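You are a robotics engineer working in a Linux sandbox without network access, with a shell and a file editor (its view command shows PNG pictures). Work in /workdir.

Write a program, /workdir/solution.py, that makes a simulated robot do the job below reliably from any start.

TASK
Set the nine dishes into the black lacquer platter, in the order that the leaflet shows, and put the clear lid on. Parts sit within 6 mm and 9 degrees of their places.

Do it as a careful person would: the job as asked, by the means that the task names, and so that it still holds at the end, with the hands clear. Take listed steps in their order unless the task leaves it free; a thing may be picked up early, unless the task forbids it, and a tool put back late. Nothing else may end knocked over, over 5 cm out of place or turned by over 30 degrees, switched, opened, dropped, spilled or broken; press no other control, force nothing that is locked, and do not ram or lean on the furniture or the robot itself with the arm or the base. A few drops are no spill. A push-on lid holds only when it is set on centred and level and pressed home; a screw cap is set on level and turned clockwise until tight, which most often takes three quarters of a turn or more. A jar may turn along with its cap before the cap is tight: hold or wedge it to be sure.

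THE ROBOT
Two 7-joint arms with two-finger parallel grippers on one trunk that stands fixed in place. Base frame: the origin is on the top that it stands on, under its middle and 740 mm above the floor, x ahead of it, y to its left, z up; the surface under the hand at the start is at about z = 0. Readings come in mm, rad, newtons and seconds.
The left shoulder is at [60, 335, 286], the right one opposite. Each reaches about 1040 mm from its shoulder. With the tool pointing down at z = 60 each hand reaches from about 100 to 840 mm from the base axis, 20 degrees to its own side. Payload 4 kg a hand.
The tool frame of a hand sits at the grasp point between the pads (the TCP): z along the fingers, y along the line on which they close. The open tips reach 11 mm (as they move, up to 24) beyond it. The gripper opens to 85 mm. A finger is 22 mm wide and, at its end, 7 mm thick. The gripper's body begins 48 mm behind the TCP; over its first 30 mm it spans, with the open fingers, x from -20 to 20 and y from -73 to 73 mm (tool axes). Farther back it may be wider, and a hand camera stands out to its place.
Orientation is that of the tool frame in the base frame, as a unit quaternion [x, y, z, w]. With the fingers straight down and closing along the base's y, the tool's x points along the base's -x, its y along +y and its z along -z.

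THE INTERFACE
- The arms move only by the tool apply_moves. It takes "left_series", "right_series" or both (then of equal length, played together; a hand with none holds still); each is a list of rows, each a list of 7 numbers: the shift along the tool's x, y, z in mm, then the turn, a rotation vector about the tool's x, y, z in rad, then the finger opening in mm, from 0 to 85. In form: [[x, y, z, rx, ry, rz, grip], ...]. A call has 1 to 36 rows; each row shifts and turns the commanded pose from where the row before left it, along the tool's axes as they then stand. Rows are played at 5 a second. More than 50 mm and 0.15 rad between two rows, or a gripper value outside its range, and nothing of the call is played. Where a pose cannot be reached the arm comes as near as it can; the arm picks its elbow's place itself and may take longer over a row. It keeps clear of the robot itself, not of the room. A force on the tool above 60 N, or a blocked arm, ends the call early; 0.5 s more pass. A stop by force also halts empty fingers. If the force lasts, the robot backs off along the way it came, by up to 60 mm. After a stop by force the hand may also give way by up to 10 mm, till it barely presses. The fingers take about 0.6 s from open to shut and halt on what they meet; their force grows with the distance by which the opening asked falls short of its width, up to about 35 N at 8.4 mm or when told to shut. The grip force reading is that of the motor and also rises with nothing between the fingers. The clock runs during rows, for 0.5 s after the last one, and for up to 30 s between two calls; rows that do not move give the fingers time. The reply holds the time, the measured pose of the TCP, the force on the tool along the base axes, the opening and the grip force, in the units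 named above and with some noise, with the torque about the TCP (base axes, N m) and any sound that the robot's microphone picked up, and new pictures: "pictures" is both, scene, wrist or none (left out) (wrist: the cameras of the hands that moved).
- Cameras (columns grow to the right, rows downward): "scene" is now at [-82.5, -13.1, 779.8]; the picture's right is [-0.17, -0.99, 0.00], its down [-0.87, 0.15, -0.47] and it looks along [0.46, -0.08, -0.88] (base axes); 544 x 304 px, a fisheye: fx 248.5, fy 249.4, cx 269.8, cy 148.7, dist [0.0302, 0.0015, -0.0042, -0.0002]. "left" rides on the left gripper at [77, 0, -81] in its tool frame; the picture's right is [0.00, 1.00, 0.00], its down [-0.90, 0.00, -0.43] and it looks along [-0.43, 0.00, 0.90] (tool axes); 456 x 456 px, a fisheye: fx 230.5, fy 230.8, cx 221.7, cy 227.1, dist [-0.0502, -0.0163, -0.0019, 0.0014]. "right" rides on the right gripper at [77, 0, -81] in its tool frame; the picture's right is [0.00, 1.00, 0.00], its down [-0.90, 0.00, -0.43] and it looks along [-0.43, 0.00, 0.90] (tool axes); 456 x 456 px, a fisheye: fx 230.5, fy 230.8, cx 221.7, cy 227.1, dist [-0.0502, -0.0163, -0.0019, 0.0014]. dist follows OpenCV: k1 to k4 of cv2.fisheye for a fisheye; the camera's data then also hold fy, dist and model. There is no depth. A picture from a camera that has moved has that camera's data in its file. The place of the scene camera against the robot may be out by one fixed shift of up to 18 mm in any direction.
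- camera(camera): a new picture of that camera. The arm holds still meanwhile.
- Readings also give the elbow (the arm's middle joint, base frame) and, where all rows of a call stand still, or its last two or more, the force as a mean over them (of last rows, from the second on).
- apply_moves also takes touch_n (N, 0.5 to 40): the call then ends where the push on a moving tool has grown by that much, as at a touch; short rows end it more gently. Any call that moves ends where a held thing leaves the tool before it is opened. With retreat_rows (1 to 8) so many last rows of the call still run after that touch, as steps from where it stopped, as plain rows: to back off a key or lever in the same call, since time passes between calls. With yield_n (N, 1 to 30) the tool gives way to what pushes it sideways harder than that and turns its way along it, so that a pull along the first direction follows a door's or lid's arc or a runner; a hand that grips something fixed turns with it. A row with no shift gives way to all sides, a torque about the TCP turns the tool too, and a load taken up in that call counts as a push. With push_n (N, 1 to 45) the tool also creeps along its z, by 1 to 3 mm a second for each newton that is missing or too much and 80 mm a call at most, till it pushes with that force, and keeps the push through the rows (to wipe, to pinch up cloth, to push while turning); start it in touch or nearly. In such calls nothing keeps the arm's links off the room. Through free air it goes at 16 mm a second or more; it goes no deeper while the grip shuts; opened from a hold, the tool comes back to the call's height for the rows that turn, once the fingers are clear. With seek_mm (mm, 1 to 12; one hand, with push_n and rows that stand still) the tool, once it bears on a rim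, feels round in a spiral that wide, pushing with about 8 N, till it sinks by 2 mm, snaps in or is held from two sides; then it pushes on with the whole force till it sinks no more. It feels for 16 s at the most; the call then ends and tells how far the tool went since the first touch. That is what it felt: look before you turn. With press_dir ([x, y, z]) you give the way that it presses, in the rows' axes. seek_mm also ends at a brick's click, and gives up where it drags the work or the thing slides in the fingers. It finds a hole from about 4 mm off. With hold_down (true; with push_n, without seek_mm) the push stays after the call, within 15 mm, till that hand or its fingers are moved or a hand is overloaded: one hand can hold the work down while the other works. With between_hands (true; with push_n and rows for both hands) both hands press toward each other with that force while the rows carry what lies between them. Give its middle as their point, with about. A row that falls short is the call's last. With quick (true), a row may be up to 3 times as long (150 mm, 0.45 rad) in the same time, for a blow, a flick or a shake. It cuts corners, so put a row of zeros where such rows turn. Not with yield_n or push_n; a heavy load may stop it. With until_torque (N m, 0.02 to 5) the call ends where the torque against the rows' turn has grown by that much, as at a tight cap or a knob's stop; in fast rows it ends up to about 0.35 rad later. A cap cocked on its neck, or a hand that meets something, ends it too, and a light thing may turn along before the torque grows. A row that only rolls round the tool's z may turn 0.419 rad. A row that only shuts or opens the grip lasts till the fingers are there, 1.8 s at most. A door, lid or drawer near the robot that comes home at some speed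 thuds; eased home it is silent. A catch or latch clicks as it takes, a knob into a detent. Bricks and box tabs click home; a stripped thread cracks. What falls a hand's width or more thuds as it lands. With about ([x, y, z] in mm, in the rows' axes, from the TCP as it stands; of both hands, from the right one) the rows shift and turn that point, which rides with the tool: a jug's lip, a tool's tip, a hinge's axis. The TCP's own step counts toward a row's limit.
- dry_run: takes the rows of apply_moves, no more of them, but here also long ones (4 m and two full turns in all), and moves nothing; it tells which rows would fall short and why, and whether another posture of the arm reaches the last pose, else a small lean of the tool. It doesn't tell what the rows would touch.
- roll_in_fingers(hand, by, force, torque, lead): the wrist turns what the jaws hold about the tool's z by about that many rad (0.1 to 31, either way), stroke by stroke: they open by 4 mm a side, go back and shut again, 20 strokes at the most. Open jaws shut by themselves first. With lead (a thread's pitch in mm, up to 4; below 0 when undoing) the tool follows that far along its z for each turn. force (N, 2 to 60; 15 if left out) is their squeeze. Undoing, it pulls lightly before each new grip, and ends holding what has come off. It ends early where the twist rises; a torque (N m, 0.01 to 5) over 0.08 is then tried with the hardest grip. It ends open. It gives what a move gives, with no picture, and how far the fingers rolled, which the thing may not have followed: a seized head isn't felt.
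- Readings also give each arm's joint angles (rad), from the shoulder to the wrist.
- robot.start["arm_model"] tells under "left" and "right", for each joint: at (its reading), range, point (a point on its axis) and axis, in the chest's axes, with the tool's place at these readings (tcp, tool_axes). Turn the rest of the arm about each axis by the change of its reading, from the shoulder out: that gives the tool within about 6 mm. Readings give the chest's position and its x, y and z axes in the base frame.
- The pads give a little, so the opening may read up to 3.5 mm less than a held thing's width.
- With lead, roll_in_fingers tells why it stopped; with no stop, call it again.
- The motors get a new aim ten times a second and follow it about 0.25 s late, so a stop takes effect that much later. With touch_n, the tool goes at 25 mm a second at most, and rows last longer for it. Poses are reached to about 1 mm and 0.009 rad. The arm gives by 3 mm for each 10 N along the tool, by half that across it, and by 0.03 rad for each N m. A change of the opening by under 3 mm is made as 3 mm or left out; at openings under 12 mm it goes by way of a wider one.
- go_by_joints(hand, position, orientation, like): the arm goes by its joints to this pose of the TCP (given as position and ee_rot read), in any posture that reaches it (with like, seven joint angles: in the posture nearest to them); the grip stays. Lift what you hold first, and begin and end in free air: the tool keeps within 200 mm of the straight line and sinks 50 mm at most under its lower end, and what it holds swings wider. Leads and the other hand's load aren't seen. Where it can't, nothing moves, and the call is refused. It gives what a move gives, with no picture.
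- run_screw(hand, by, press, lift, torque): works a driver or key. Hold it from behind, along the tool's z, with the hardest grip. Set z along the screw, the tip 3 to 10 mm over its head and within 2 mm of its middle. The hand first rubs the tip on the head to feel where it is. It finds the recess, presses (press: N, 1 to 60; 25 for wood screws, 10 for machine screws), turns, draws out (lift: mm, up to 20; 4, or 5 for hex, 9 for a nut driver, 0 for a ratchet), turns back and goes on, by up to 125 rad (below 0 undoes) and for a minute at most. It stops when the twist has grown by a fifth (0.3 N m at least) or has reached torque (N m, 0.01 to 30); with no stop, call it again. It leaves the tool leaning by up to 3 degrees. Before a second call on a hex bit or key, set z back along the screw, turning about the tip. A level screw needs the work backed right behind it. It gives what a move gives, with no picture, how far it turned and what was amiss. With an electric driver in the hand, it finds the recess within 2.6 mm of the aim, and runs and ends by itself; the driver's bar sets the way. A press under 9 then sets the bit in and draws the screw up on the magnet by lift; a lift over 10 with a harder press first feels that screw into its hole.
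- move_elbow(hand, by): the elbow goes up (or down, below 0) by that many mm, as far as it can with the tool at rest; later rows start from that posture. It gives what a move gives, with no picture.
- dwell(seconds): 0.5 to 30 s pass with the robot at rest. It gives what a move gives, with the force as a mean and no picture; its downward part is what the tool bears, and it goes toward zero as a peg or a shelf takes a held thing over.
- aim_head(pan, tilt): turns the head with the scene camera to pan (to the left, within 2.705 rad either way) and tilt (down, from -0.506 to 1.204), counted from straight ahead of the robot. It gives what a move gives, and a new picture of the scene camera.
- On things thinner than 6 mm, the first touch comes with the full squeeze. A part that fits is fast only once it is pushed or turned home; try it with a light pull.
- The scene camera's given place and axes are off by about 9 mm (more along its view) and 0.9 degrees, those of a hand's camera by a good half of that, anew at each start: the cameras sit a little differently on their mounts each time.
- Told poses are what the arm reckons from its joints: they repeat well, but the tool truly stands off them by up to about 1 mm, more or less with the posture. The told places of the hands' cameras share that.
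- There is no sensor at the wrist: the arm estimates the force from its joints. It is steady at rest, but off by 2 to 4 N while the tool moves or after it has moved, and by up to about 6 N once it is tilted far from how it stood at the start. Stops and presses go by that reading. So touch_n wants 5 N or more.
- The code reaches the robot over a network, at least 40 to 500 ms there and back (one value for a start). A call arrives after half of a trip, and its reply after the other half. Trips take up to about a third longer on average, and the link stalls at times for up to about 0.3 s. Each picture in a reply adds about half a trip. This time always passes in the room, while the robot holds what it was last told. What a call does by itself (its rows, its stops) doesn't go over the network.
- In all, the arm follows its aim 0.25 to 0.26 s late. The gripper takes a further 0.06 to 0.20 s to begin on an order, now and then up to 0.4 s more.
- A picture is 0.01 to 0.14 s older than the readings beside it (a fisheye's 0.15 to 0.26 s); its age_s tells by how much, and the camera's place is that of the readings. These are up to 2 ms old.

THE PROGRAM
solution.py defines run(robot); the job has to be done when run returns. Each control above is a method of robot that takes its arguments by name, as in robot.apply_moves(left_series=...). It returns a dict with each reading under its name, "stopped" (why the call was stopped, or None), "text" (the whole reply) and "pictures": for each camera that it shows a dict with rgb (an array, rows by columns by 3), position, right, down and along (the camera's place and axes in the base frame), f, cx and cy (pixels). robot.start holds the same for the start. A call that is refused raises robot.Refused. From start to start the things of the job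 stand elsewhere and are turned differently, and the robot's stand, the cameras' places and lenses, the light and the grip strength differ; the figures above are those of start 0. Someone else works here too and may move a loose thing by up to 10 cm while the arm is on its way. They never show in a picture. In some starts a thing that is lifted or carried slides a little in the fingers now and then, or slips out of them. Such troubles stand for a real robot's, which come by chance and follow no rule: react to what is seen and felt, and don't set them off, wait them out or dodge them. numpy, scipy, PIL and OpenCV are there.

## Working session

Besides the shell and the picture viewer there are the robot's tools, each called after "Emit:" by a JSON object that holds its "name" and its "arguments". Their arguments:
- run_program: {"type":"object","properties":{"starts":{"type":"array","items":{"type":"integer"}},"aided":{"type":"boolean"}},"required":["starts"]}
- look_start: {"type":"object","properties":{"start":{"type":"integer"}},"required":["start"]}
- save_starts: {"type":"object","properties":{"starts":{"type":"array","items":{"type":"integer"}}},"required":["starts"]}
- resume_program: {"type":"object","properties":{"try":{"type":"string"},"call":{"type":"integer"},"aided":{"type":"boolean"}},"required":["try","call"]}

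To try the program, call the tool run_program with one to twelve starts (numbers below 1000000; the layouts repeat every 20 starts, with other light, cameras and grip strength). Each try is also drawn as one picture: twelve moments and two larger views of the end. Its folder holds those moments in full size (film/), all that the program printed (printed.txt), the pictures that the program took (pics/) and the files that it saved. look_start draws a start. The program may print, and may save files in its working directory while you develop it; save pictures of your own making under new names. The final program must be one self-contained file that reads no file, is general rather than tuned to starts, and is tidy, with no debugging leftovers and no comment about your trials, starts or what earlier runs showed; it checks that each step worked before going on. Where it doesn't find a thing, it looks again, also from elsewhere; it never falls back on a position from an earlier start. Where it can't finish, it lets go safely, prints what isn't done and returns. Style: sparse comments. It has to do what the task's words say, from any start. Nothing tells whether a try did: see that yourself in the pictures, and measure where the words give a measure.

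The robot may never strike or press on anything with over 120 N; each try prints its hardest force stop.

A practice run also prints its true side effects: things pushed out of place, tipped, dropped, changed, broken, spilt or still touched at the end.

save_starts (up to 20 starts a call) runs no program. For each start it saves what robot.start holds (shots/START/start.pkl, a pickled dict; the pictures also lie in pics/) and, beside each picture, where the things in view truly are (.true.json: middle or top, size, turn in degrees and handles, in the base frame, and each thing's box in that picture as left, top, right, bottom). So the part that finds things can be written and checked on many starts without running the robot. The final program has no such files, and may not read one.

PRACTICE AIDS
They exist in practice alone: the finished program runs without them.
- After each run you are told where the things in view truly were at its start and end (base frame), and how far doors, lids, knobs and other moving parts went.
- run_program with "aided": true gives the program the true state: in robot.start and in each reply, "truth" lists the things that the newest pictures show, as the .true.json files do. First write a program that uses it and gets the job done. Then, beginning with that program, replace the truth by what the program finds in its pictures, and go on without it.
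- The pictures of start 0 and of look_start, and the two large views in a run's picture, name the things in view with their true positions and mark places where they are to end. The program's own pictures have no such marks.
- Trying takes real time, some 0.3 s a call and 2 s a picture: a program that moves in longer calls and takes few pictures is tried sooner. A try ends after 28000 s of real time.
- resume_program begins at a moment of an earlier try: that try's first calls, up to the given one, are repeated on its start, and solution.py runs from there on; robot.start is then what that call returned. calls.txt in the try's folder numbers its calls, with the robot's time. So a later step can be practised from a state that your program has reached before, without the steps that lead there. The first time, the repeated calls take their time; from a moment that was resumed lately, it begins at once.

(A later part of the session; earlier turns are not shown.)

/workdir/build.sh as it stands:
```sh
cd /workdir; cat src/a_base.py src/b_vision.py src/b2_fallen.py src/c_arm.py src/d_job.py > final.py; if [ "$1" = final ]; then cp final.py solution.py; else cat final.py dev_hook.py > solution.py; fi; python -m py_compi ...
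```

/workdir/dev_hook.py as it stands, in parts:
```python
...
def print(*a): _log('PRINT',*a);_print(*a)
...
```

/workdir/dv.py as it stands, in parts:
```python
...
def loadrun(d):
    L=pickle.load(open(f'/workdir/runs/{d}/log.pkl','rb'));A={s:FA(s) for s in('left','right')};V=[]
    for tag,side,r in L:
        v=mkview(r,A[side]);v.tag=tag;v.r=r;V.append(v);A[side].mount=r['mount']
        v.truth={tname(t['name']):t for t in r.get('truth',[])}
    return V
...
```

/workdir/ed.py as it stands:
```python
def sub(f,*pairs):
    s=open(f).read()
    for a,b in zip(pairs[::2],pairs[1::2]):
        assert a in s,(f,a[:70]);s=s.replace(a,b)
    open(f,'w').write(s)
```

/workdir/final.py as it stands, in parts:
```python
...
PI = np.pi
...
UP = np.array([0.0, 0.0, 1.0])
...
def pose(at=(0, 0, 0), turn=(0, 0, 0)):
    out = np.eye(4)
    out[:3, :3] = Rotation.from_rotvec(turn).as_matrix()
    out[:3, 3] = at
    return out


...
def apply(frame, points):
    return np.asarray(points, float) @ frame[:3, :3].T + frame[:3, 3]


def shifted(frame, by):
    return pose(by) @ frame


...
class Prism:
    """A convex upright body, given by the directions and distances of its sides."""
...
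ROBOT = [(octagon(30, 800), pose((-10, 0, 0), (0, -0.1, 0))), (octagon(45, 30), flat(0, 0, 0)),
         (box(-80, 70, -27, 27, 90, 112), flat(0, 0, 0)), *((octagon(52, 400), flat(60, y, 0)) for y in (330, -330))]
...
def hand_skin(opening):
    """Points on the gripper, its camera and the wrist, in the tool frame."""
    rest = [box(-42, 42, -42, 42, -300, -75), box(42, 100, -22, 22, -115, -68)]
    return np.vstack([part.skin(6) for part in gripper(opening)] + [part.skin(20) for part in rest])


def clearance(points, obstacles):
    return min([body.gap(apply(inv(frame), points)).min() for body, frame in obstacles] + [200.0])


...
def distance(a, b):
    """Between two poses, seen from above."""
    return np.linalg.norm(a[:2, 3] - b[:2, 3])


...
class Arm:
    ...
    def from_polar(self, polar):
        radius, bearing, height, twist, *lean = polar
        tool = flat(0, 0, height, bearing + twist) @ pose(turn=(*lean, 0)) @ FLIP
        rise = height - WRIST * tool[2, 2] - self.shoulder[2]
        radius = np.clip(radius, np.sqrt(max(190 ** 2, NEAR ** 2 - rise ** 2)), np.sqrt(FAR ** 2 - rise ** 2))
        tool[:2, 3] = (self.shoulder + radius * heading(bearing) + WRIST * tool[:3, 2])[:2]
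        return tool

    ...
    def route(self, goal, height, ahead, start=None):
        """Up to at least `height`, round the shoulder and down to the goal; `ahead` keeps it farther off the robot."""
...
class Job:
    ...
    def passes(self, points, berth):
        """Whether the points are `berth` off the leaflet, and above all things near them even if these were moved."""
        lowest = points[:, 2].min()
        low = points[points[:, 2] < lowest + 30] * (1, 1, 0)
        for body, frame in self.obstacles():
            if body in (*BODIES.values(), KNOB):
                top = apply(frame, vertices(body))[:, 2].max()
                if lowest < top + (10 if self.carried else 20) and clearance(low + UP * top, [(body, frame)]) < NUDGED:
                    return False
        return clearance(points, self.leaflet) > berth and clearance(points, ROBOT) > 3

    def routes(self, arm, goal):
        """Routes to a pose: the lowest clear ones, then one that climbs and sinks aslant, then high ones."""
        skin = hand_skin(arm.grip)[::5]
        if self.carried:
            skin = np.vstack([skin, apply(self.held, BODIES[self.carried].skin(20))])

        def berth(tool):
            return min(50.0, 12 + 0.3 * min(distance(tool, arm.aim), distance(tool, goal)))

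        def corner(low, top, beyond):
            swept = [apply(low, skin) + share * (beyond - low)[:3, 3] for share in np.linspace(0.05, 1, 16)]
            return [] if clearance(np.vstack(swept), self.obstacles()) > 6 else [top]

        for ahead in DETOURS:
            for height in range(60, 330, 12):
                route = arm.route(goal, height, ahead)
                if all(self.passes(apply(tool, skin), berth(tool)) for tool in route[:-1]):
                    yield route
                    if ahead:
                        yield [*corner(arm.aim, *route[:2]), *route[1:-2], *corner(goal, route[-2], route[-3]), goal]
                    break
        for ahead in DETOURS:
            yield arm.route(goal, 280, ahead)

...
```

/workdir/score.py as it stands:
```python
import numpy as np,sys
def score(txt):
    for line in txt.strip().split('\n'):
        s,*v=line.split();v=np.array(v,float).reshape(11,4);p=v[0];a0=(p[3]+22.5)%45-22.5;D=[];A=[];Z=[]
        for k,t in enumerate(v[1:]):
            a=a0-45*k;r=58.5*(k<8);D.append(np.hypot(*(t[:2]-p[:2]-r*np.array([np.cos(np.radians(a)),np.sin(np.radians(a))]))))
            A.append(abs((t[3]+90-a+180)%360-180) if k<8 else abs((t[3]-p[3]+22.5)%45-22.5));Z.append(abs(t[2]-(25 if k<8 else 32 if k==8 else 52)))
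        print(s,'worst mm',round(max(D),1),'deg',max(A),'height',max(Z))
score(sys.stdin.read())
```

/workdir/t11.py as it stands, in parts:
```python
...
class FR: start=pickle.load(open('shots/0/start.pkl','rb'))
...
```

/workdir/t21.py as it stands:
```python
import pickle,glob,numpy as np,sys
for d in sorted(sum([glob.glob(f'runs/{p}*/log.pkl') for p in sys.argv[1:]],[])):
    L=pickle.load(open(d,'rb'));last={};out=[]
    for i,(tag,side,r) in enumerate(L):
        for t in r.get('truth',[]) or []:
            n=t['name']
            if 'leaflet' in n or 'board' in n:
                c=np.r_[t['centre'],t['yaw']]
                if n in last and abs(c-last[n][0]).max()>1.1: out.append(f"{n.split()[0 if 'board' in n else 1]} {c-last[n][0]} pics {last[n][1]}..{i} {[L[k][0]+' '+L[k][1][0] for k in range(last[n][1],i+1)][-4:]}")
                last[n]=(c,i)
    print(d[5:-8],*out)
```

```bash
cd /workdir; for s in 7 27; do echo == $s; grep -E "dry|PRINT|choose (egg|cuc)" runs/027_start$s/debug.txt | sed "s/dict_keys//; s/another posture.*//" | cut -c1-180 | awk '!/dry/{print;c=0} /dry/{if(c++<4)print}' | head -30; done; python t21.py 027 | cut -c1-200
```

```text
== 7
 350.8 choose cucumber left direct=True w56 cost 9.9 lean 0.25 take [702.07, -1.3, 49.48, -0.47, 0.0, -0.25] leave [481.99, -0.85, 49.06, -1.44, -0.0, -0.25] (0.1s)
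 419.6    dry (['right_series']) (row 23: the arm would meet the other arm; short by 25.0 mm and 0.07 rad; 
 419.6    dry (['right_series']) (row 23: the arm would meet the other arm; short by 33.0 mm and 0.0 rad; 
 419.6    dry (['right_series']) (row 23: the arm would meet the other arm; short by 7.0 mm and 0.017 rad; 
 419.6    dry (['right_series']) (row 23: the arm would meet the other arm; short by 9.0 mm and 0.0 rad; 
 419.6 choose egg white right direct=True w56 cost 18.8 lean 0.12 take [571.42, 1.41, 41.29, -1.41, -0.0, 0.12] leave [286.43, 0.87, 49.4, 2.34, 0.0, 0.12] (0.2s)
 419.6    dry (['right_series']) (row 35: the arm would meet the other arm; short by 6.0 mm and 0.0 rad; 
 419.6    dry (['right_series']) (row 35: the arm would meet the other arm; short by 7.0 mm and 0.0 rad; 
 419.6 PRINT Trying again: the right hand has no way there
 458.2 choose egg white right direct=True w56 cost 14.7 lean 0.12 take [571.6, 1.41, 40.65, 1.73, 0.0, -0.12] leave [286.43, 0.87, 49.4, -0.8, -0.0, -0.12] (0.2s)
 644.0 choose egg yolk right direct=True w56 cost 10.4 lean 0.25 take [633.04, 1.37, 45.42, -1.59, 0.14, 0.01] leave [444.61, 1.02, 49.06, -0.16, 0.0, 0.25] (0.2s)
 967.1 PRINT The platter is filled and its lid is on.
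== 27
 246.3 choose cucumber left direct=True w56 cost 9.8 lean 0.25 take [702.48, -1.3, 48.75, -0.47, 0.0, -0.25] leave [481.95, -0.85, 49.06, -1.44, -0.0, -0.25] (0.1s)
 308.7    dry (['right_series']) (row 23: the arm would meet the other arm; short by 28.0 mm and 0.087 rad; 
 308.7    dry (['right_series']) (row 23: the arm would meet the other arm; short by 33.0 mm and 0.0 rad; 
 308.7    dry (['right_series']) (row 23: the arm would meet the other arm; short by 8.0 mm and 0.017 rad; 
 308.7    dry (['right_series']) (row 23: the arm would meet the other arm; short by 11.0 mm and 0.0 rad; 
 308.7 choose egg white right direct=True w56 cost 19.8 lean 0.25 take [580.9, 1.33, 40.96, -1.34, 0.0, 0.25] leave [261.1, 0.98, 49.06, 2.22, -0.0, 0.25] (0.3s)
 546.0 choose egg yolk right direct=True w56 cost 10.3 lean 0.25 take [637.83, 1.37, 45.67, -1.59, 0.13, 0.01] leave [446.68, 1.02, 49.06, -0.17, 0.0, 0.25] (0.2s)
 823.6 PRINT The platter is filled and its lid is on.
027_start108
027_start27
027_start7
```

```bash
cd /workdir; grep -n "pic .*locate egg white" runs/027_start7/debug.txt | cut -c1-60; cat > t23.py <<'E'
from t11 import *
V=loadrun('027_start7');k=[i for i,v in enumerate(V) if v.tag.startswith('locate egg white')]
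j=Job(FR);j.things=dict(V[k[2]].r['things']);j.done=list(V[k[2]].r['done']);a=j.arms[1]
ramp=Prism(np.radians([0,148,270]),(200,0,0),-220,220);j.leaflet=[(ramp,pose((534.7,-38.7,0),(PI/2,0,0)))]
a.aim=a.now=a.from_polar([330,-1.15,300,0,0,0]);a.joints=[0]*7;a.grip=66.
goal=shifted(a.from_polar([571.42,1.41,41.29,-1.41,0,0.12]),UP*36)
skin=hand_skin(66.)[::5]
print('robot clearance at goal',round(clearance(apply(goal,skin),ROBOT),1))
r=a.route(goal,108,0);print('least along route',round(min(clearance(apply(t,skin),ROBOT) for t in r),1))
print([round(r[-2][2,3]) for r in j.routes(a,goal)])
E
python t23.py
```

```text
152: 400.3    pic 36 # 159 left locate egg white [-0.382, 0.
153: 407.2    pic 37 # 162 left locate egg white [0.572, 0.2
181: 438.6    pic 38 # 178 left locate egg white [0.55, 0.01
182: 445.8    pic 39 # 181 left locate egg white [0.262, 0.3
robot clearance at goal -1.1
least along route -1.1
[280, 280]
```

```bash
cd /workdir; python - <<'E'
from ed import sub
sub('src/d_job.py','''        return clearance(points, self.leaflet) > berth and clearance(points, ROBOT) > 3
''','''        return clearance(points, self.leaflet) > berth
''','''        def berth(tool):
            return min(50.0, 12 + 0.3 * min(distance(tool, arm.aim), distance(tool, goal)))
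''','''        off_robot = min(3.0, *(clearance(apply(end, skin), ROBOT) - 1 for end in (arm.aim, goal)))

        def clear(tool):
            berth = min(50.0, 12 + 0.3 * min(distance(tool, arm.aim), distance(tool, goal)))
            return self.passes(apply(tool, skin), berth) and clearance(apply(tool, skin), ROBOT) > off_robot
''','''all(self.passes(apply(tool, skin), berth(tool)) for tool in route[:-1])''','''all(map(clear, route[:-1]))''',
'''BODIES[self.carried].skin(20))])

        off_robot''','''BODIES[self.carried].skin(20))])
        off_robot''')
E
python t23.py; sh build.sh final; awk 'length>120' final.py; cmp solution.py final.py && echo clean; python -m pyflakes solution.py 2>&1 | head -3; grep -n -A34 "def routes" solution.py
```

```text
robot clearance at goal -1.1
least along route -1.1
[96, 96, 96, 280, 280]
clean
python3.13: No module named pyflakes
956:    def routes(self, arm, goal):
957-        """Routes to a pose: the lowest clear ones, then one that climbs and sinks aslant, then high ones."""
958-        skin = hand_skin(arm.grip)[::5]
959-        if self.carried:
960-            skin = np.vstack([skin, apply(self.held, BODIES[self.carried].skin(20))])
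961-        off_robot = min(3.0, *(clearance(apply(end, skin), ROBOT) - 1 for end in (arm.aim, goal)))
962-
963-        def clear(tool):
964-            berth = min(50.0, 12 + 0.3 * min(distance(tool, arm.aim), distance(tool, goal)))
965-            return self.passes(apply(tool, skin), berth) and clearance(apply(tool, skin), ROBOT) > off_robot
966-
967-        def corner(low, top, beyond):
968-            swept = [apply(low, skin) + share * (beyond - low)[:3, 3] for share in np.linspace(0.05, 1, 16)]
969-            return [] if clearance(np.vstack(swept), self.obstacles()) > 6 else [top]
970-
971-        for ahead in DETOURS:
972-            for height in range(60, 330, 12):
973-                route = arm.route(goal, height, ahead)
974-                if all(map(clear, route[:-1])):
975-                    yield route
976-                    if ahead:
977-                        yield [*corner(arm.aim, *route[:2]), *route[1:-2], *corner(goal, route[-2], route[-3]), goal]
978-                    break
979-        for ahead in DETOURS:
980-            yield arm.route(goal, 280, ahead)
981-
982-    def travel(self, arm, goal):
983-        route = next(filter(arm.can_follow, self.routes(arm, goal)), None)
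984-        if route is None:
985-            raise OutOfReach(f"the {arm.side} hand has no way there")
986-        through = arm.follow(route, rest=2)
987-        self.feel_hold(arm)
988-        if not through:
989-            raise Trouble(f"the {arm.side} hand did not get through ({arm.reply['stopped'] or 'out of reach'})")
990-
```

Emit:
{"name": "run_program", "arguments": {"starts": [110,111,112,113,114,115,116,117,118,119]}}

```text
start 110: the program ran to its end; ended at 1061 s after 484 calls; force stops 0; side effects: none; picture: runs/028_start110/film.png
truly, at the start (base frame, mm): lacquer platter middle [365.0, -38.0, 12.0], turned 100.0 degrees; carrot dish middle [371.0, 152.0, 25.0], turned -127.0 degrees; cucumber dish middle [228.0, -585.0, 17.0], turned -104.0 degrees; egg white dish middle [159.0, 143.0, 17.0], turned 90.0 degrees; beef dish middle [472.0, 230.0, 25.0], turned -172.0 degrees; pickled radish dish middle [243.0, -266.0, 25.0], turned 30.0 degrees; egg yolk dish middle [67.0, 223.0, 17.0], turned 14.0 degrees; mushroom dish middle [504.0, 325.0, 25.0], turned -114.0 degrees; red cabbage dish middle [361.0, 372.0, 25.0], turned 76.0 degrees; pancake dish middle [261.0, -351.0, 32.0], turned -92.0 degrees; platter lid middle [468.0, -418.0, 42.0], turned 85.0 degrees; platter leaflet middle [635.0, -40.0, 133.0], turned -90.0 degrees; second platter board middle [369.0, -354.0, 4.0], turned -92.0 degrees; first platter board middle [374.0, 260.0, 4.0], turned -91.0 degrees
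truly, at the end (base frame, mm): lacquer platter middle [366.0, -39.0, 12.0], turned 100.0 degrees; carrot dish middle [424.0, -28.0, 25.0], turned -79.0 degrees; cucumber dish middle [415.0, -71.0, 25.0], turned -125.0 degrees; egg white dish middle [376.0, -96.0, 25.0], turned -170.0 degrees; beef dish middle [332.0, -87.0, 25.0], turned 145.0 degrees; pickled radish dish middle [308.0, -49.0, 25.0], turned 100.0 degrees; egg yolk dish middle [317.0, -5.0, 25.0], turned 56.0 degrees; mushroom dish middle [354.0, 19.0, 25.0], turned 11.0 degrees; red cabbage dish middle [400.0, 9.0, 25.0], turned -35.0 degrees; pancake dish middle [367.0, -39.0, 32.0], turned 11.0 degrees; platter lid middle [366.0, -38.0, 52.0], turned 145.0 degrees; second platter board middle [369.0, -354.0, 4.0], turned -92.0 degrees
Trying again: the mushroom slipped out
Trying again: the red cabbage slipped out
The platter is filled and its lid is on.

start 111: the program ran to its end; ended at 1011 s after 471 calls; force stops 0; side effects: none; picture: runs/028_start111/film.png
truly, at the start (base frame, mm): lacquer platter middle [308.0, -159.0, 12.0], turned -177.0 degrees; carrot dish middle [364.0, 52.0, 25.0], turned 167.0 degrees; cucumber dish middle [273.0, -552.0, 25.0], turned 87.0 degrees; egg white dish middle [120.0, 73.0, 17.0], turned 11.0 degrees; beef dish middle [470.0, 90.0, 25.0], turned -134.0 degrees; pickled radish dish middle [215.0, -324.0, 25.0], turned -61.0 degrees; egg yolk dish middle [114.0, 222.0, 17.0], turned -158.0 degrees; mushroom dish middle [484.0, 277.0, 25.0], turned 113.0 degrees; red cabbage dish middle [388.0, 307.0, 22.0], turned 161.0 degrees; pancake dish middle [255.0, -435.0, 32.0], turned 35.0 degrees; platter lid middle [416.0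, -474.0, 43.0], turned -173.0 degrees; platter leaflet middle [635.0, -140.0, 133.0], turned -90.0 degrees; second platter board middle [346.0, -449.0, 4.0], turned -85.0 degrees; first platter board middle [360.0, 155.0, 4.0], turned -90.0 degrees
truly, at the end (base frame, mm): lacquer platter middle [310.0, -159.0, 12.0], turned -177.0 degrees; carrot dish middle [368.0, -155.0, 25.0], turned -86.0 degrees; cucumber dish middle [354.0, -197.0, 25.0], turned -131.0 degrees; egg white dish middle [313.0, -218.0, 25.0], turned -177.0 degrees; beef dish middle [270.0, -203.0, 25.0], turned 139.0 degrees; pickled radish dish middle [251.0, -162.0, 25.0], turned 94.0 degrees; egg yolk dish middle [266.0, -120.0, 25.0], turned 49.0 degrees; mushroom dish middle [305.0, -100.0, 25.0], turned 3.0 degrees; red cabbage dish middle [349.0, -115.0, 25.0], turned -42.0 degrees; pancake dish middle [309.0, -159.0, 32.0], turned 93.0 degrees; platter lid middle [310.0, -158.0, 52.0], turned -87.0 degrees; second platter board middle [346.0, -449.0, 4.0], turned -85.0 degrees
Trying again: the cucumber slipped out
Trying again: the beef slipped out
Trying again: the red cabbage slipped out
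The platter is filled and its lid is on.

start 112: the program ran to its end; ended at 764 s after 398 calls; force stops 0; side effects: none; picture: runs/028_start112/film.png
truly, at the start (base frame, mm): lacquer platter middle [285.0, -16.0, 12.0], turned 76.0 degrees; carrot dish middle [385.0, 240.0, 25.0], turned -83.0 degrees; cucumber dish middle [246.0, -459.0, 25.0], turned 29.0 degrees; egg white dish middle [228.0, 350.0, 24.0], turned 88.0 degrees; beef dish middle [478.0, 187.0, 25.0], turned 54.0 degrees; pickled radish dish middle [246.0, -243.0, 25.0], turned -101.0 degrees; egg yolk dish middle [235.0, 203.0, 25.0], turned -111.0 degrees; mushroom dish middle [489.0, 376.0, 25.0], turned 154.0 degrees; red cabbage dish middle [366.0, 386.0, 25.0], turned 108.0 degrees; pancake dish middle [258.0, -334.0, 32.0], turned -90.0 degrees; platter lid middle [409.0, -333.0, 43.0], turned -90.0 degrees; platter leaflet middle [635.0, -40.0, 133.0], turned -90.0 degrees; first platter board middle [374.0, 267.0, 4.0], turned -93.0 degrees; second platter board middle [366.0, -333.0, 4.0], turned -90.0 degrees
truly, at the end (base frame, mm): lacquer platter middle [285.0, -16.0, 12.0], turned 76.0 degrees; carrot dish middle [342.0, -31.0, 25.0], turned -104.0 degrees; cucumber dish middle [315.0, -67.0, 25.0], turned -149.0 degrees; egg white dish middle [271.0, -73.0, 25.0], turned 166.0 degrees; beef dish middle [234.0, -46.0, 25.0], turned 121.0 degrees; pickled radish dish middle [228.0, -2.0, 25.0], turned 76.0 degrees; egg yolk dish middle [254.0, 34.0, 25.0], turned 31.0 degrees; mushroom dish middle [298.0, 41.0, 25.0], turned -14.0 degrees; red cabbage dish middle [336.0, 14.0, 25.0], turned -59.0 degrees; pancake dish middle [286.0,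 -17.0, 32.0], turned -149.0 degrees; platter lid middle [285.0, -15.0, 52.0], turned -14.0 degrees
Trying again: the platter is not where it was
The platter is filled and its lid is on.

start 113: the program ran to its end; ended at 648 s after 370 calls; force stops 0; side effects: none; picture: runs/028_start113/film.png
truly, at the start (base frame, mm): lacquer platter middle [332.0, 2.0, 12.0], turned -88.0 degrees; carrot dish middle [325.0, 454.0, 22.0], turned -164.0 degrees; cucumber dish middle [264.0, -345.0, 25.0], turned -91.0 degrees; egg white dish middle [253.0, 331.0, 25.0], turned 147.0 degrees; beef dish middle [488.0, 212.0, 25.0], turned 106.0 degrees; pickled radish dish middle [187.0, -193.0, 17.0], turned 95.0 degrees; egg yolk dish middle [278.0, 174.0, 25.0], turned -96.0 degrees; mushroom dish middle [361.0, 158.0, 23.0], turned 100.0 degrees; red cabbage dish middle [493.0, 324.0, 25.0], turned -126.0 degrees; pancake dish middle [266.0, -252.0, 32.0], turned -91.0 degrees; platter lid middle [417.0, -255.0, 43.0], turned -91.0 degrees; platter leaflet middle [638.0, 8.0, 133.0], turned -90.0 degrees; second platter board middle [374.0, -254.0, 4.0], turned -91.0 degrees; first platter board middle [360.0, 305.0, 4.0], turned -90.0 degrees
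truly, at the end (base frame, mm): lacquer platter middle [332.0, 1.0, 12.0], turned -88.0 degrees; carrot dish middle [391.0, 3.0, 25.0], turned -88.0 degrees; cucumber dish middle [376.0, -38.0, 25.0], turned -133.0 degrees; egg white dish middle [336.0, -57.0, 25.0], turned -178.0 degrees; beef dish middle [292.0, -42.0, 25.0], turned 137.0 degrees; pickled radish dish middle [273.0, -2.0, 25.0], turned 92.0 degrees; egg yolk dish middle [289.0, 42.0, 25.0], turned 47.0 degrees; mushroom dish middle [330.0, 60.0, 25.0], turned 2.0 degrees; red cabbage dish middle [373.0, 44.0, 25.0], turned -43.0 degrees; pancake dish middle [334.0, 2.0, 32.0], turned -133.0 degrees; platter lid middle [333.0, 1.0, 52.0], turned -88.0 degrees
The platter is filled and its lid is on.

start 114: the program ran to its end; ended at 824 s after 405 calls; force stops 0; side effects: none; picture: runs/028_start114/film.png
truly, at the start (base frame, mm): lacquer platter middle [391.0, 283.0, 12.0], turned -14.0 degrees; carrot dish middle [360.0, 495.0, 25.0], turned -90.0 degrees; cucumber dish middle [184.0, -191.0, 17.0], turned -57.0 degrees; egg white dish middle [82.0, 537.0, 17.0], turned -124.0 degrees; beef dish middle [465.0, 484.0, 25.0], turned -41.0 degrees; pickled radish dish middle [156.0, 92.0, 17.0], turned 83.0 degrees; egg yolk dish middle [267.0, 528.0, 25.0], turned -168.0 degrees; mushroom dish middle [480.0, 617.0, 25.0], turned 31.0 degrees; red cabbage dish middle [357.0, 693.0, 25.0], turned -162.0 degrees; pancake dish middle [288.0, -158.0, 32.0], turned -81.0 degrees; platter lid middle [476.0, -166.0, 43.0], turned 6.0 degrees; first platter board middle [360.0, 555.0, 4.0], turned -90.0 degrees; second platter board middle [395.0, -141.0, 4.0], turned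 -81.0 degrees; platter leaflet middle [635.0, 266.0, 133.0], turned -91.0 degrees
truly, at the end (base frame, mm): lacquer platter middle [392.0, 283.0, 12.0], turned -14.0 degrees; carrot dish middle [449.0, 268.0, 25.0], turned -104.0 degrees; cucumber dish middle [422.0, 233.0, 25.0], turned -149.0 degrees; egg white dish middle [378.0, 226.0, 25.0], turned 166.0 degrees; beef dish middle [342.0, 252.0, 25.0], turned 121.0 degrees; pickled radish dish middle [335.0, 298.0, 25.0], turned 76.0 degrees; egg yolk dish middle [363.0, 334.0, 25.0], turned 31.0 degrees; mushroom dish middle [407.0, 340.0, 25.0], turned -14.0 degrees; red cabbage dish middle [442.0, 313.0, 25.0], turned -59.0 degrees; pancake dish middle [392.0, 283.0, 32.0], turned -14.0 degrees; platter lid middle [392.0, 282.0, 52.0], turned 30.0 degrees; first platter board middle [360.0, 555.0, 4.0], turned -90.0 degrees
Trying again: the carrot slipped out
Trying again: the red cabbage slipped out
The platter is filled and its lid is on.

start 115: the program ran to its end; ended at 902 s after 468 calls; force stops 0; side effects: none; picture: runs/028_start115/film.png
truly, at the start (base frame, mm): lacquer platter middle [349.0, 26.0, 12.0], turned 174.0 degrees; carrot dish middle [383.0, 280.0, 25.0], turned 92.0 degrees; cucumber dish middle [228.0, -395.0, 21.0], turned 30.0 degrees; egg white dish middle [216.0, 493.0, 25.0], turned -146.0 degrees; beef dish middle [485.0, 265.0, 25.0], turned 92.0 degrees; pickled radish dish middle [122.0, -136.0, 17.0], turned -3.0 degrees; egg yolk dish middle [254.0, 221.0, 25.0], turned -20.0 degrees; mushroom dish middle [484.0, 432.0, 25.0], turned -58.0 degrees; red cabbage dish middle [328.0, 398.0, 25.0], turned 121.0 degrees; pancake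 dish middle [245.0, -277.0, 32.0], turned 139.0 degrees; platter lid middle [428.0, -295.0, 43.0], turned -19.0 degrees; first platter board middle [360.0, 355.0, 4.0], turned -90.0 degrees; second platter board middle [360.0, -235.0, 4.0], turned -90.0 degrees; platter leaflet middle [636.0, 64.0, 133.0], turned -90.0 degrees
truly, at the end (base frame, mm): lacquer platter middle [349.0, 25.0, 12.0], turned 175.0 degrees; carrot dish middle [408.0, 19.0, 25.0], turned -95.0 degrees; cucumber dish middle [387.0, -20.0, 25.0], turned -140.0 degrees; egg white dish middle [345.0, -34.0, 25.0], turned 175.0 degrees; beef dish middle [305.0, -14.0, 25.0], turned 130.0 degrees; pickled radish dish middle [291.0, 29.0, 25.0], turned 85.0 degrees; egg yolk dish middle [312.0, 71.0, 25.0], turned 40.0 degrees; mushroom dish middle [356.0, 83.0, 25.0], turned -5.0 degrees; red cabbage dish middle [395.0, 62.0, 25.0], turned -50.0 degrees; pancake dish middle [349.0, 24.0, 32.0], turned 130.0 degrees; platter lid middle [350.0, 25.0, 52.0], turned -6.0 degrees; first platter board middle [360.0, 355.0, 4.0], turned -90.0 degrees
Trying again: the cucumber slipped out
Trying again: the red cabbage has moved
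The platter is filled and its lid is on.

start 116: the program ran to its end; ended at 917 s after 414 calls; force stops 0; side effects: none; picture: runs/028_start116/film.png
truly, at the start (base frame, mm): lacquer platter middle [257.0, -59.0, 12.0], turned -76.0 degrees; carrot dish middle [364.0, 133.0, 25.0], turned 86.0 degrees; cucumber dish middle [241.0, -479.0, 25.0], turned -25.0 degrees; egg white dish middle [234.0, 407.0, 23.0], turned -156.0 degrees; beef dish middle [482.0, 130.0, 25.0], turned 82.0 degrees; pickled radish dish middle [255.0, -271.0, 25.0], turned -94.0 degrees; egg yolk dish middle [230.0, 249.0, 25.0], turned 177.0 degrees; mushroom dish middle [484.0, 343.0, 25.0], turned -4.0 degrees; red cabbage dish middle [372.0, 274.0, 25.0], turned 39.0 degrees; pancake dish middle [248.0, -364.0, 32.0], turned -94.0 degrees; platter lid middle [435.0, -464.0, 41.0], turned -155.0 degrees; second platter board middle [356.0, -372.0, 4.0], turned -94.0 degrees; platter leaflet middle [635.0, -67.0, 133.0], turned -90.0 degrees; first platter board middle [364.0, 262.0, 4.0], turned -89.0 degrees
truly, at the end (base frame, mm): lacquer platter middle [258.0, -59.0, 12.0], turned -75.0 degrees; carrot dish middle [315.0, -44.0, 25.0], turned -75.0 degrees; cucumber dish middle [309.0, -88.0, 25.0], turned -120.0 degrees; egg white dish middle [272.0, -116.0, 25.0], turned -165.0 degrees; beef dish middle [229.0, -111.0, 25.0], turned 150.0 degrees; pickled radish dish middle [201.0, -74.0, 25.0], turned 105.0 degrees; egg yolk dish middle [208.0, -29.0, 25.0], turned 59.0 degrees; mushroom dish middle [244.0, -2.0, 25.0], turned 14.0 degrees; red cabbage dish middle [289.0, -9.0, 25.0], turned -30.0 degrees; pancake dish middle [259.0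, -60.0, 32.0], turned -75.0 degrees; platter lid middle [259.0, -59.0, 52.0], turned -75.0 degrees; second platter board middle [356.0, -372.0, 4.0], turned -94.0 degrees
Trying again: the pancake slipped out
The platter is filled and its lid is on.

start 117: the program ran to its end; ended at 876 s after 436 calls; force stops 0; side effects: none; picture: runs/028_start117/film.png
truly, at the start (base frame, mm): lacquer platter middle [287.0, 260.0, 12.0], turned 39.0 degrees; carrot dish middle [360.0, 495.0, 25.0], turned -90.0 degrees; cucumber dish middle [150.0, -186.0, 17.0], turned 70.0 degrees; egg white dish middle [85.0, 542.0, 17.0], turned 20.0 degrees; beef dish middle [469.0, 474.0, 25.0], turned -132.0 degrees; pickled radish dish middle [257.0, 41.0, 25.0], turned -90.0 degrees; egg yolk dish middle [258.0, 459.0, 25.0], turned -109.0 degrees; mushroom dish middle [513.0, 606.0, 23.0], turned 106.0 degrees; red cabbage dish middle [327.0, 668.0, 25.0], turned 21.0 degrees; pancake dish middle [116.0, 53.0, 24.0], turned -9.0 degrees; platter lid middle [407.0, -52.0, 43.0], turned -90.0 degrees; first platter board middle [360.0, 555.0, 4.0], turned -90.0 degrees; second platter board middle [364.0, -52.0, 4.0], turned -90.0 degrees; platter leaflet middle [628.0, 254.0, 133.0], turned -89.0 degrees
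truly, at the end (base frame, mm): lacquer platter middle [288.0, 261.0, 12.0], turned 39.0 degrees; carrot dish middle [347.0, 255.0, 25.0], turned -96.0 degrees; cucumber dish middle [326.0, 216.0, 25.0], turned -141.0 degrees; egg white dish middle [283.0, 202.0, 25.0], turned 174.0 degrees; beef dish middle [243.0, 224.0, 25.0], turned 129.0 degrees; pickled radish dish middle [229.0, 268.0, 25.0], turned 84.0 degrees; egg yolk dish middle [251.0, 307.0, 25.0], turned 39.0 degrees; mushroom dish middle [294.0, 319.0, 25.0], turned -6.0 degrees; red cabbage dish middle [334.0, 298.0, 25.0], turned -51.0 degrees; pancake dish middle [288.0, 262.0, 32.0], turned -6.0 degrees; platter lid middle [288.0, 262.0, 52.0], turned -5.0 degrees; first platter board middle [360.0, 555.0, 4.0], turned -90.0 degrees
Trying again: the lid slipped out
The platter is filled and its lid is on.

start 118: the program ran to its end; ended at 920 s after 465 calls; force stops 0; side effects: none; picture: runs/028_start118/film.png
truly, at the start (base frame, mm): lacquer platter middle [262.0, -1.0, 12.0], turned -153.0 degrees; carrot dish middle [354.0, 194.0, 25.0], turned -84.0 degrees; cucumber dish middle [137.0, -196.0, 17.0], turned 116.0 degrees; egg white dish middle [45.0, 199.0, 17.0], turned -118.0 degrees; beef dish middle [511.0, 311.0, 24.0], turned -129.0 degrees; pickled radish dish middle [252.0, -192.0, 25.0], turned -90.0 degrees; egg yolk dish middle [277.0, 405.0, 25.0], turned -59.0 degrees; mushroom dish middle [460.0, 439.0, 25.0], turned 122.0 degrees; red cabbage dish middle [464.0, 164.0, 24.0], turned 179.0 degrees; pancake dish middle [235.0, -384.0, 32.0], turned -20.0 degrees; platter lid middle [442.0, -368.0, 41.0], turned 52.0 degrees; platter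 leaflet middle [625.0, 4.0, 133.0], turned -92.0 degrees; first platter board middle [360.0, 305.0, 4.0], turned -90.0 degrees; second platter board middle [360.0, -285.0, 4.0], turned -90.0 degrees
truly, at the end (base frame, mm): lacquer platter middle [262.0, -1.0, 12.0], turned -153.0 degrees; carrot dish middle [318.0, -19.0, 25.0], turned -108.0 degrees; cucumber dish middle [290.0, -53.0, 25.0], turned -153.0 degrees; egg white dish middle [245.0, -57.0, 25.0], turned 162.0 degrees; beef dish middle [210.0, -28.0, 25.0], turned 117.0 degrees; pickled radish dish middle [206.0, 17.0, 25.0], turned 72.0 degrees; egg yolk dish middle [236.0, 52.0, 25.0], turned 27.0 degrees; mushroom dish middle [281.0, 55.0, 25.0], turned -18.0 degrees; red cabbage dish middle [315.0, 26.0, 25.0], turned -63.0 degrees; pancake dish middle [263.0, -1.0, 32.0], turned 72.0 degrees; platter lid middle [262.0, 0.0, 52.0], turned 117.0 degrees
Trying again: the pickled radish slipped out
Trying again: the pancake slipped out
The platter is filled and its lid is on.

start 119: the program ran to its end; ended at 1309 s after 618 calls; force stops 0; side effects: none; picture: runs/028_start119/film.png
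truly, at the start (base frame, mm): lacquer platter middle [381.0, 263.0, 12.0], turned -108.0 degrees; carrot dish middle [299.0, 515.0, 25.0], turned -51.0 degrees; cucumber dish middle [265.0, -136.0, 25.0], turned -87.0 degrees; egg white dish middle [224.0, 696.0, 24.0], turned 99.0 degrees; beef dish middle [407.0, 457.0, 25.0], turned 162.0 degrees; pickled radish dish middle [255.0, -22.0, 25.0], turned 6.0 degrees; egg yolk dish middle [144.0, 567.0, 17.0], turned -22.0 degrees; mushroom dish middle [442.0, 643.0, 25.0], turned -116.0 degrees; red cabbage dish middle [327.0, 702.0, 23.0], turned -155.0 degrees; pancake dish middle [116.0, 93.0, 24.0], turned 155.0 degrees; platter lid middle [412.0, -88.0, 43.0], turned -88.0 degrees; second platter board middle [368.0, -37.0, 4.0], turned -87.0 degrees; platter leaflet middle [632.0, 249.0, 133.0], turned -90.0 degrees; first platter board middle [360.0, 555.0, 4.0], turned -90.0 degrees
truly, at the end (base frame, mm): lacquer platter middle [382.0, 263.0, 12.0], turned -108.0 degrees; carrot dish middle [438.0, 246.0, 25.0], turned -108.0 degrees; cucumber dish middle [408.0, 211.0, 25.0], turned -153.0 degrees; egg white dish middle [364.0, 207.0, 25.0], turned 162.0 degrees; beef dish middle [330.0, 236.0, 25.0], turned 117.0 degrees; pickled radish dish middle [326.0, 282.0, 25.0], turned 72.0 degrees; egg yolk dish middle [356.0, 316.0, 25.0], turned 27.0 degrees; mushroom dish middle [400.0, 319.0, 25.0], turned -18.0 degrees; red cabbage dish middle [434.0, 291.0, 25.0], turned -63.0 degrees; pancake dish middle [382.0, 264.0, 32.0], turned 162.0 degrees; platter lid middle [382.0, 264.0, 52.0], turned -63.0 degrees; first platter board middle [360.0, 555.0, 4.0], turned -90.0 degrees
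Trying again: the egg white is not where it was
Trying again: the egg white is not where it was
Trying again: the egg white is not where it was
Trying again: the egg white is not where it was
The platter is filled and its lid is on.
```

```bash
cd /workdir; cp solution.py solution_v2.py; python score.py <<'E'
110 366 -39 12 100 424 -28 25 -79 415 -71 25 -125 376 -96 25 -170 332 -87 25 145 308 -49 25 100 317 -5 25 56 354 19 25 11 400 9 25 -35 367 -39 32 11 366 -38 52 145
111 310 -159 12 -177 368 -155 25 -86 354 -197 25 -131 313 -218 25 -177 270 -203 25 139 251 -162 25 94 266 -120 25 49 305 -100 25 3 349 -115 25 -42 309 -159 32 93 310 -158 52 -87
112 285 -16 12 76 342 -31 25 -104 315 -67 25 -149 271 -73 25 166 234 -46 25 121 228 -2 25 76 254 34 25 31 298 41 25 -14 336 14 25 -59 286 -17 32 -149 285 -15 52 -14
113 332 1 12 -88 391 3 25 -88 376 -38 25 -133 336 -57 25 -178 292 -42 25 137 273 -2 25 92 289 42 25 47 330 60 25 2 373 44 25 -43 334 2 32 -133 333 1 52 -88
114 392 283 12 -14 449 268 25 -104 422 233 25 -149 378 226 25 166 342 252 25 121 335 298 25 76 363 334 25 31 407 340 25 -14 442 313 25 -59 392 283 32 -14 392 282 52 30
115 349 25 12 175 408 19 25 -95 387 -20 25 -140 345 -34 25 175 305 -14 25 130 291 29 25 85 312 71 25 40 356 83 25 -5 395 62 25 -50 349 24 32 130 350 25 52 -6
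116 258 -59 12 -75 315 -44 25 -75 309 -88 25 -120 272 -116 25 -165 229 -111 25 150 201 -74 25 105 208 -29 25 59 244 -2 25 14 289 -9 25 -30 259 -60 32 -75 259 -59 52 -75
117 288 261 12 39 347 255 25 -96 326 216 25 -141 283 202 25 174 243 224 25 129 229 268 25 84 251 307 25 39 294 319 25 -6 334 298 25 -51 288 262 32 -6 288 262 52 -5
118 262 -1 12 -153 318 -19 25 -108 290 -53 25 -153 245 -57 25 162 210 -28 25 117 206 17 25 72 236 52 25 27 281 55 25 -18 315 26 25 -63 263 -1 32 72 262 0 52 117
119 382 263 12 -108 438 246 25 -108 408 211 25 -153 364 207 25 162 330 236 25 117 326 282 25 72 356 316 25 27 400 319 25 -18 434 291 25 -63 382 264 32 162 382 264 52 -63
E
ls runs/028_start119 runs/028_start119/pics | head -20; ls runs/028_start119/pics | wc -l; grep -n -i "camera" runs/028_start119/calls.txt | sed -n 18,70p | cut -c1-70 | tr '\n' ';' | cut -c1-2600
```

```text
110 worst mm 1.9 deg 1.0 height 0.0
111 worst mm 2.0 deg 1.0 height 0.0
112 worst mm 1.4 deg 0.0 height 0.0
113 worst mm 2.2 deg 0.0 height 0.0
114 worst mm 1.4 deg 1.0 height 0.0
115 worst mm 1.9 deg 1.0 height 0.0
116 worst mm 1.9 deg 1.0 height 0.0
117 worst mm 1.4 deg 1.0 height 0.0
118 worst mm 1.4 deg 0.0 height 0.0
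119 worst mm 1.4 deg 0.0 height 0.0
runs/028_start119:
calls.txt
film
film.png
pics
printed.txt
solution.py

runs/028_start119/pics:
000_left.json
000_left.png
000_right.json
000_right.png
000_scene.json
000_scene.png
012_left.json
012_left.png
016_left.json
016_left.png
020_left.json
290
67:67 129.3 s camera;70:70 158.1 s camera;73:73 167.0 s camera;77:77 175.3 s camera;83:83 185.4 s camera;95:95 200.9 s camera;98:98 206.1 s camera;101:101 214.6 s camera;105:105 219.3 s camera;111:111 230.0 s camera;123:123 245.3 s camera;129:129 260.8 s camera;132:132 264.5 s camera;135:135 270.4 s camera;139:139 281.2 s camera;142:142 285.9 s camera;145:145 298.0 s camera;148:148 304.7 s camera;151:151 309.4 s camera;154:154 315.9 s camera;159:159 345.4 s camera;162:162 349.9 s camera;166:166 359.8 s camera;169:169 364.4 s camera;175:175 379.1 s camera;178:178 383.6 s camera;182:182 393.6 s camera;185:185 398.2 s camera;190:190 426.9 s camera;193:193 431.0 s camera;196:196 436.9 s camera;200:200 447.4 s camera;203:203 452.1 s camera;206:206 465.3 s camera;209:209 472.0 s camera;212:212 476.6 s camera;215:215 483.1 s camera;221:221 509.4 s camera;224:224 513.9 s camera;227:227 519.5 s camera;230:230 524.2 s camera;236:236 538.2 s camera;239:239 542.7 s camera;242:242 548.4 s camera;245:245 553.1 s camera;250:250 576.4 s camera;253:253 580.2 s camera;256:256 586.1 s camera;260:260 596.7 s camera;263:263 601.4 s camera;266:266 613.7 s camera;269:269 620.4 s camera;272:272 625.1 s camera;
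```

View /workdir/runs/028_start119/film.png

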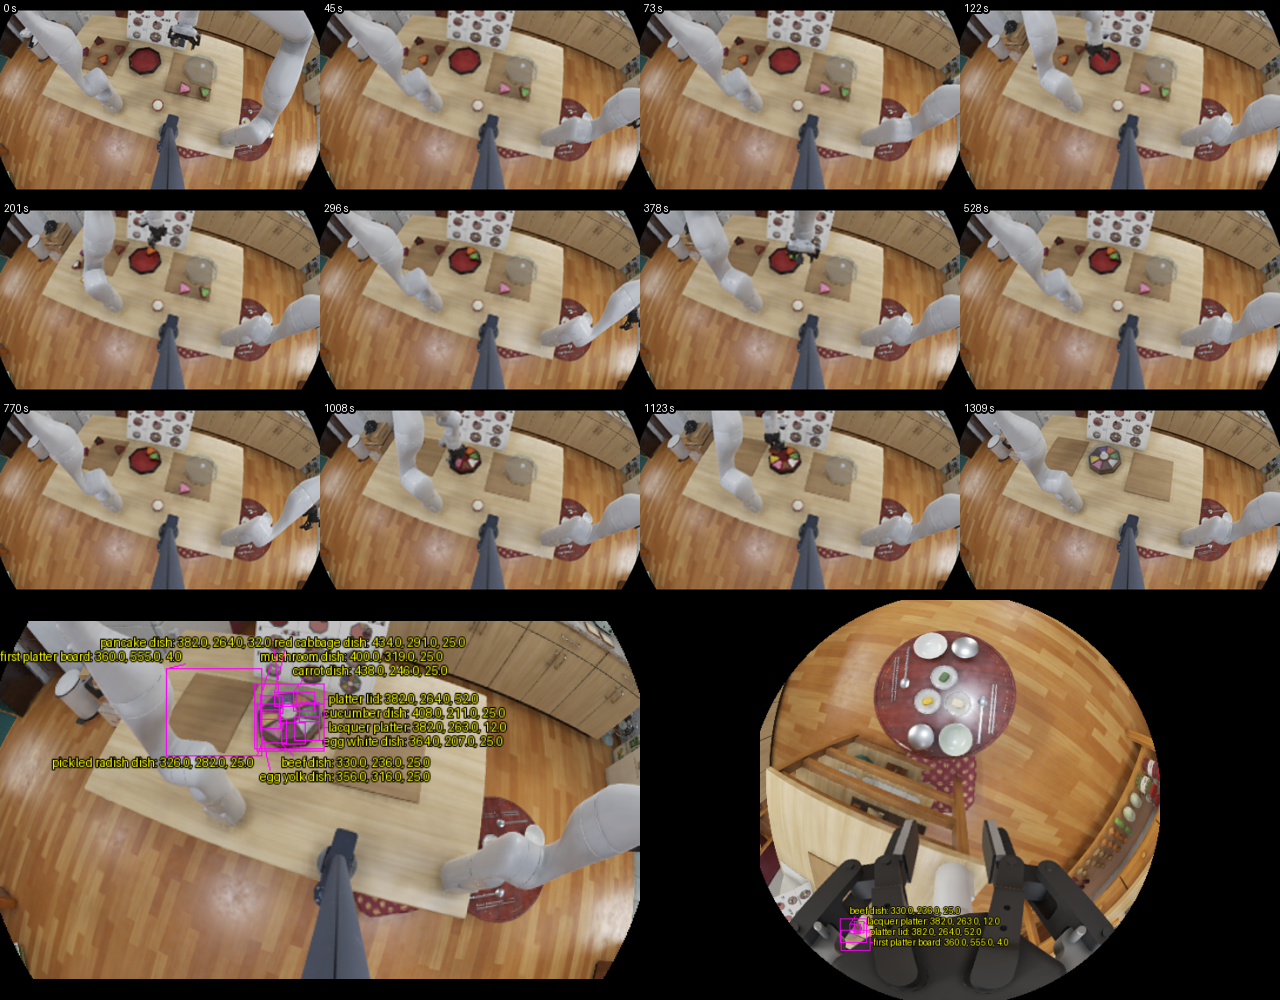

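```bash
cd /workdir; sed -n 1,30p dv.py | cut -c1-200; grep -n "camera" runs/028_start119/calls.txt | sed -n 70,112p | cut -d: -f2 | cut -d' ' -f1,2 | tr '\n' ';'; python - <<'E'
import cv2,glob,numpy as np
fs=sorted(glob.glob('runs/028_start119/pics/*_left.png')+glob.glob('runs/028_start119/pics/*_right.png'))
sel=[f for f in fs if 129<=int(f.split('/')[-1][:3])<=200][:16]
ims=[]
for f in sel:
    im=cv2.resize(cv2.imread(f),(340,340),interpolation=cv2.INTER_AREA);cv2.putText(im,f.split('/')[-1][:-4],(4,16),0,.55,(0,255,255),2);ims.append(im)
while len(ims)%4: ims.append(ims[0]*0)
cv2.imwrite('v/x119.png',np.vstack([np.hstack(ims[i:i+4]) for i in range(0,len(ims),4)]))
E
```

```text
import pickle,sys,time,types
from util import save,grid
for f in ('a_base','b_vision','b2_fallen'): exec(compile(open(f'/workdir/src/{f}.py').read(),f,'exec'))
np.set_printoptions(precision=2,suppress=True,linewidth=170)
class FA:
    def __init__(s,side): s.side=side; s.mount=np.eye(4)
def mkview(r,arm):
    arm.now=pose(r[arm.side+'_position'],Rotation.from_quat(r[arm.side+'_ee_rot']).as_rotvec());arm.width=r[arm.side+'_grip_width']
    return View(r['pictures'][arm.side],arm)
def body_of(n): return CUP if 'pancake' in n else WEDGE if 'dish' in n else LID if 'lid' in n else PLATTER if 'lacquer' in n else None
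def tframe(t):
    b=body_of(t['name']);c=t['centre'];h=69 if b is LID else b.high
    return flat(c[0],c[1],c[2]-h/2,np.radians(t['yaw']+90*(b is WEDGE)))
def loadlog(path):
    L=pickle.load(open(path,'rb'));A={s:FA(s) for s in('left','right')};T={}
    V=[]
    for tag,side,r in L:
        v=mkview(r,A[side]);v.tag=tag;V.append(v)
        v.truth={t['name']:t for t in r.get('truth',[])};T.update(v.truth)
    return V,A,T
def centre_crop(v,p,c=60,k=3):
    im=cv2.resize(v.rgb.clip(0,255).astype(np.uint8),None,fx=k,fy=k,interpolation=cv2.INTER_CUBIC);u=(v.project(np.array(p,float))*k).astype(int).clip(0,456*k);c*=k
    return np.pad(im,((c,c),(c,c),(0,0)))[u[1]:u[1]+2*c,u[0]:u[0]+2*c]
def overlay(v,items,k=2,crop=None,mask=False):
    im=v.rgb.clip(0,255).astype(np.uint8)
    im=cv2.resize(im,None,fx=k,fy=k,interpolation=cv2.INTER_CUBIC)
    P=lambda u:tuple(int(x) for x in ((u+.5)*k-.5)*16)
    for body,fr in items:
        m,p,n,s=match_edges(v,body,fr,2,())
        for a,b,c,d in zip(v.project(apply(fr,m)),p,n,s):
272 625.1;275 631.6;281 656.8;284 661.3;287 668.6;290 673.3;296 687.5;299 692.1;302 699.3;305 704.0;310 734.0;313 737.9;316 744.0;320 754.5;323 759.3;326 772.9;329 779.6;332 784.3;335 790.8;341 815.3;344 819.7;348 829.6;351 834.3;357 849.0;360 853.4;364 863.3;367 868.0;370 890.2;373 899.1;377 905.4;383 918.1;395 933.1;398 937.7;401 945.2;405 951.2;411 960.7;423 975.5;426 980.1;429 988.4;433 993.3;439 1003.5;451 1018.7;454 1025.3;
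```

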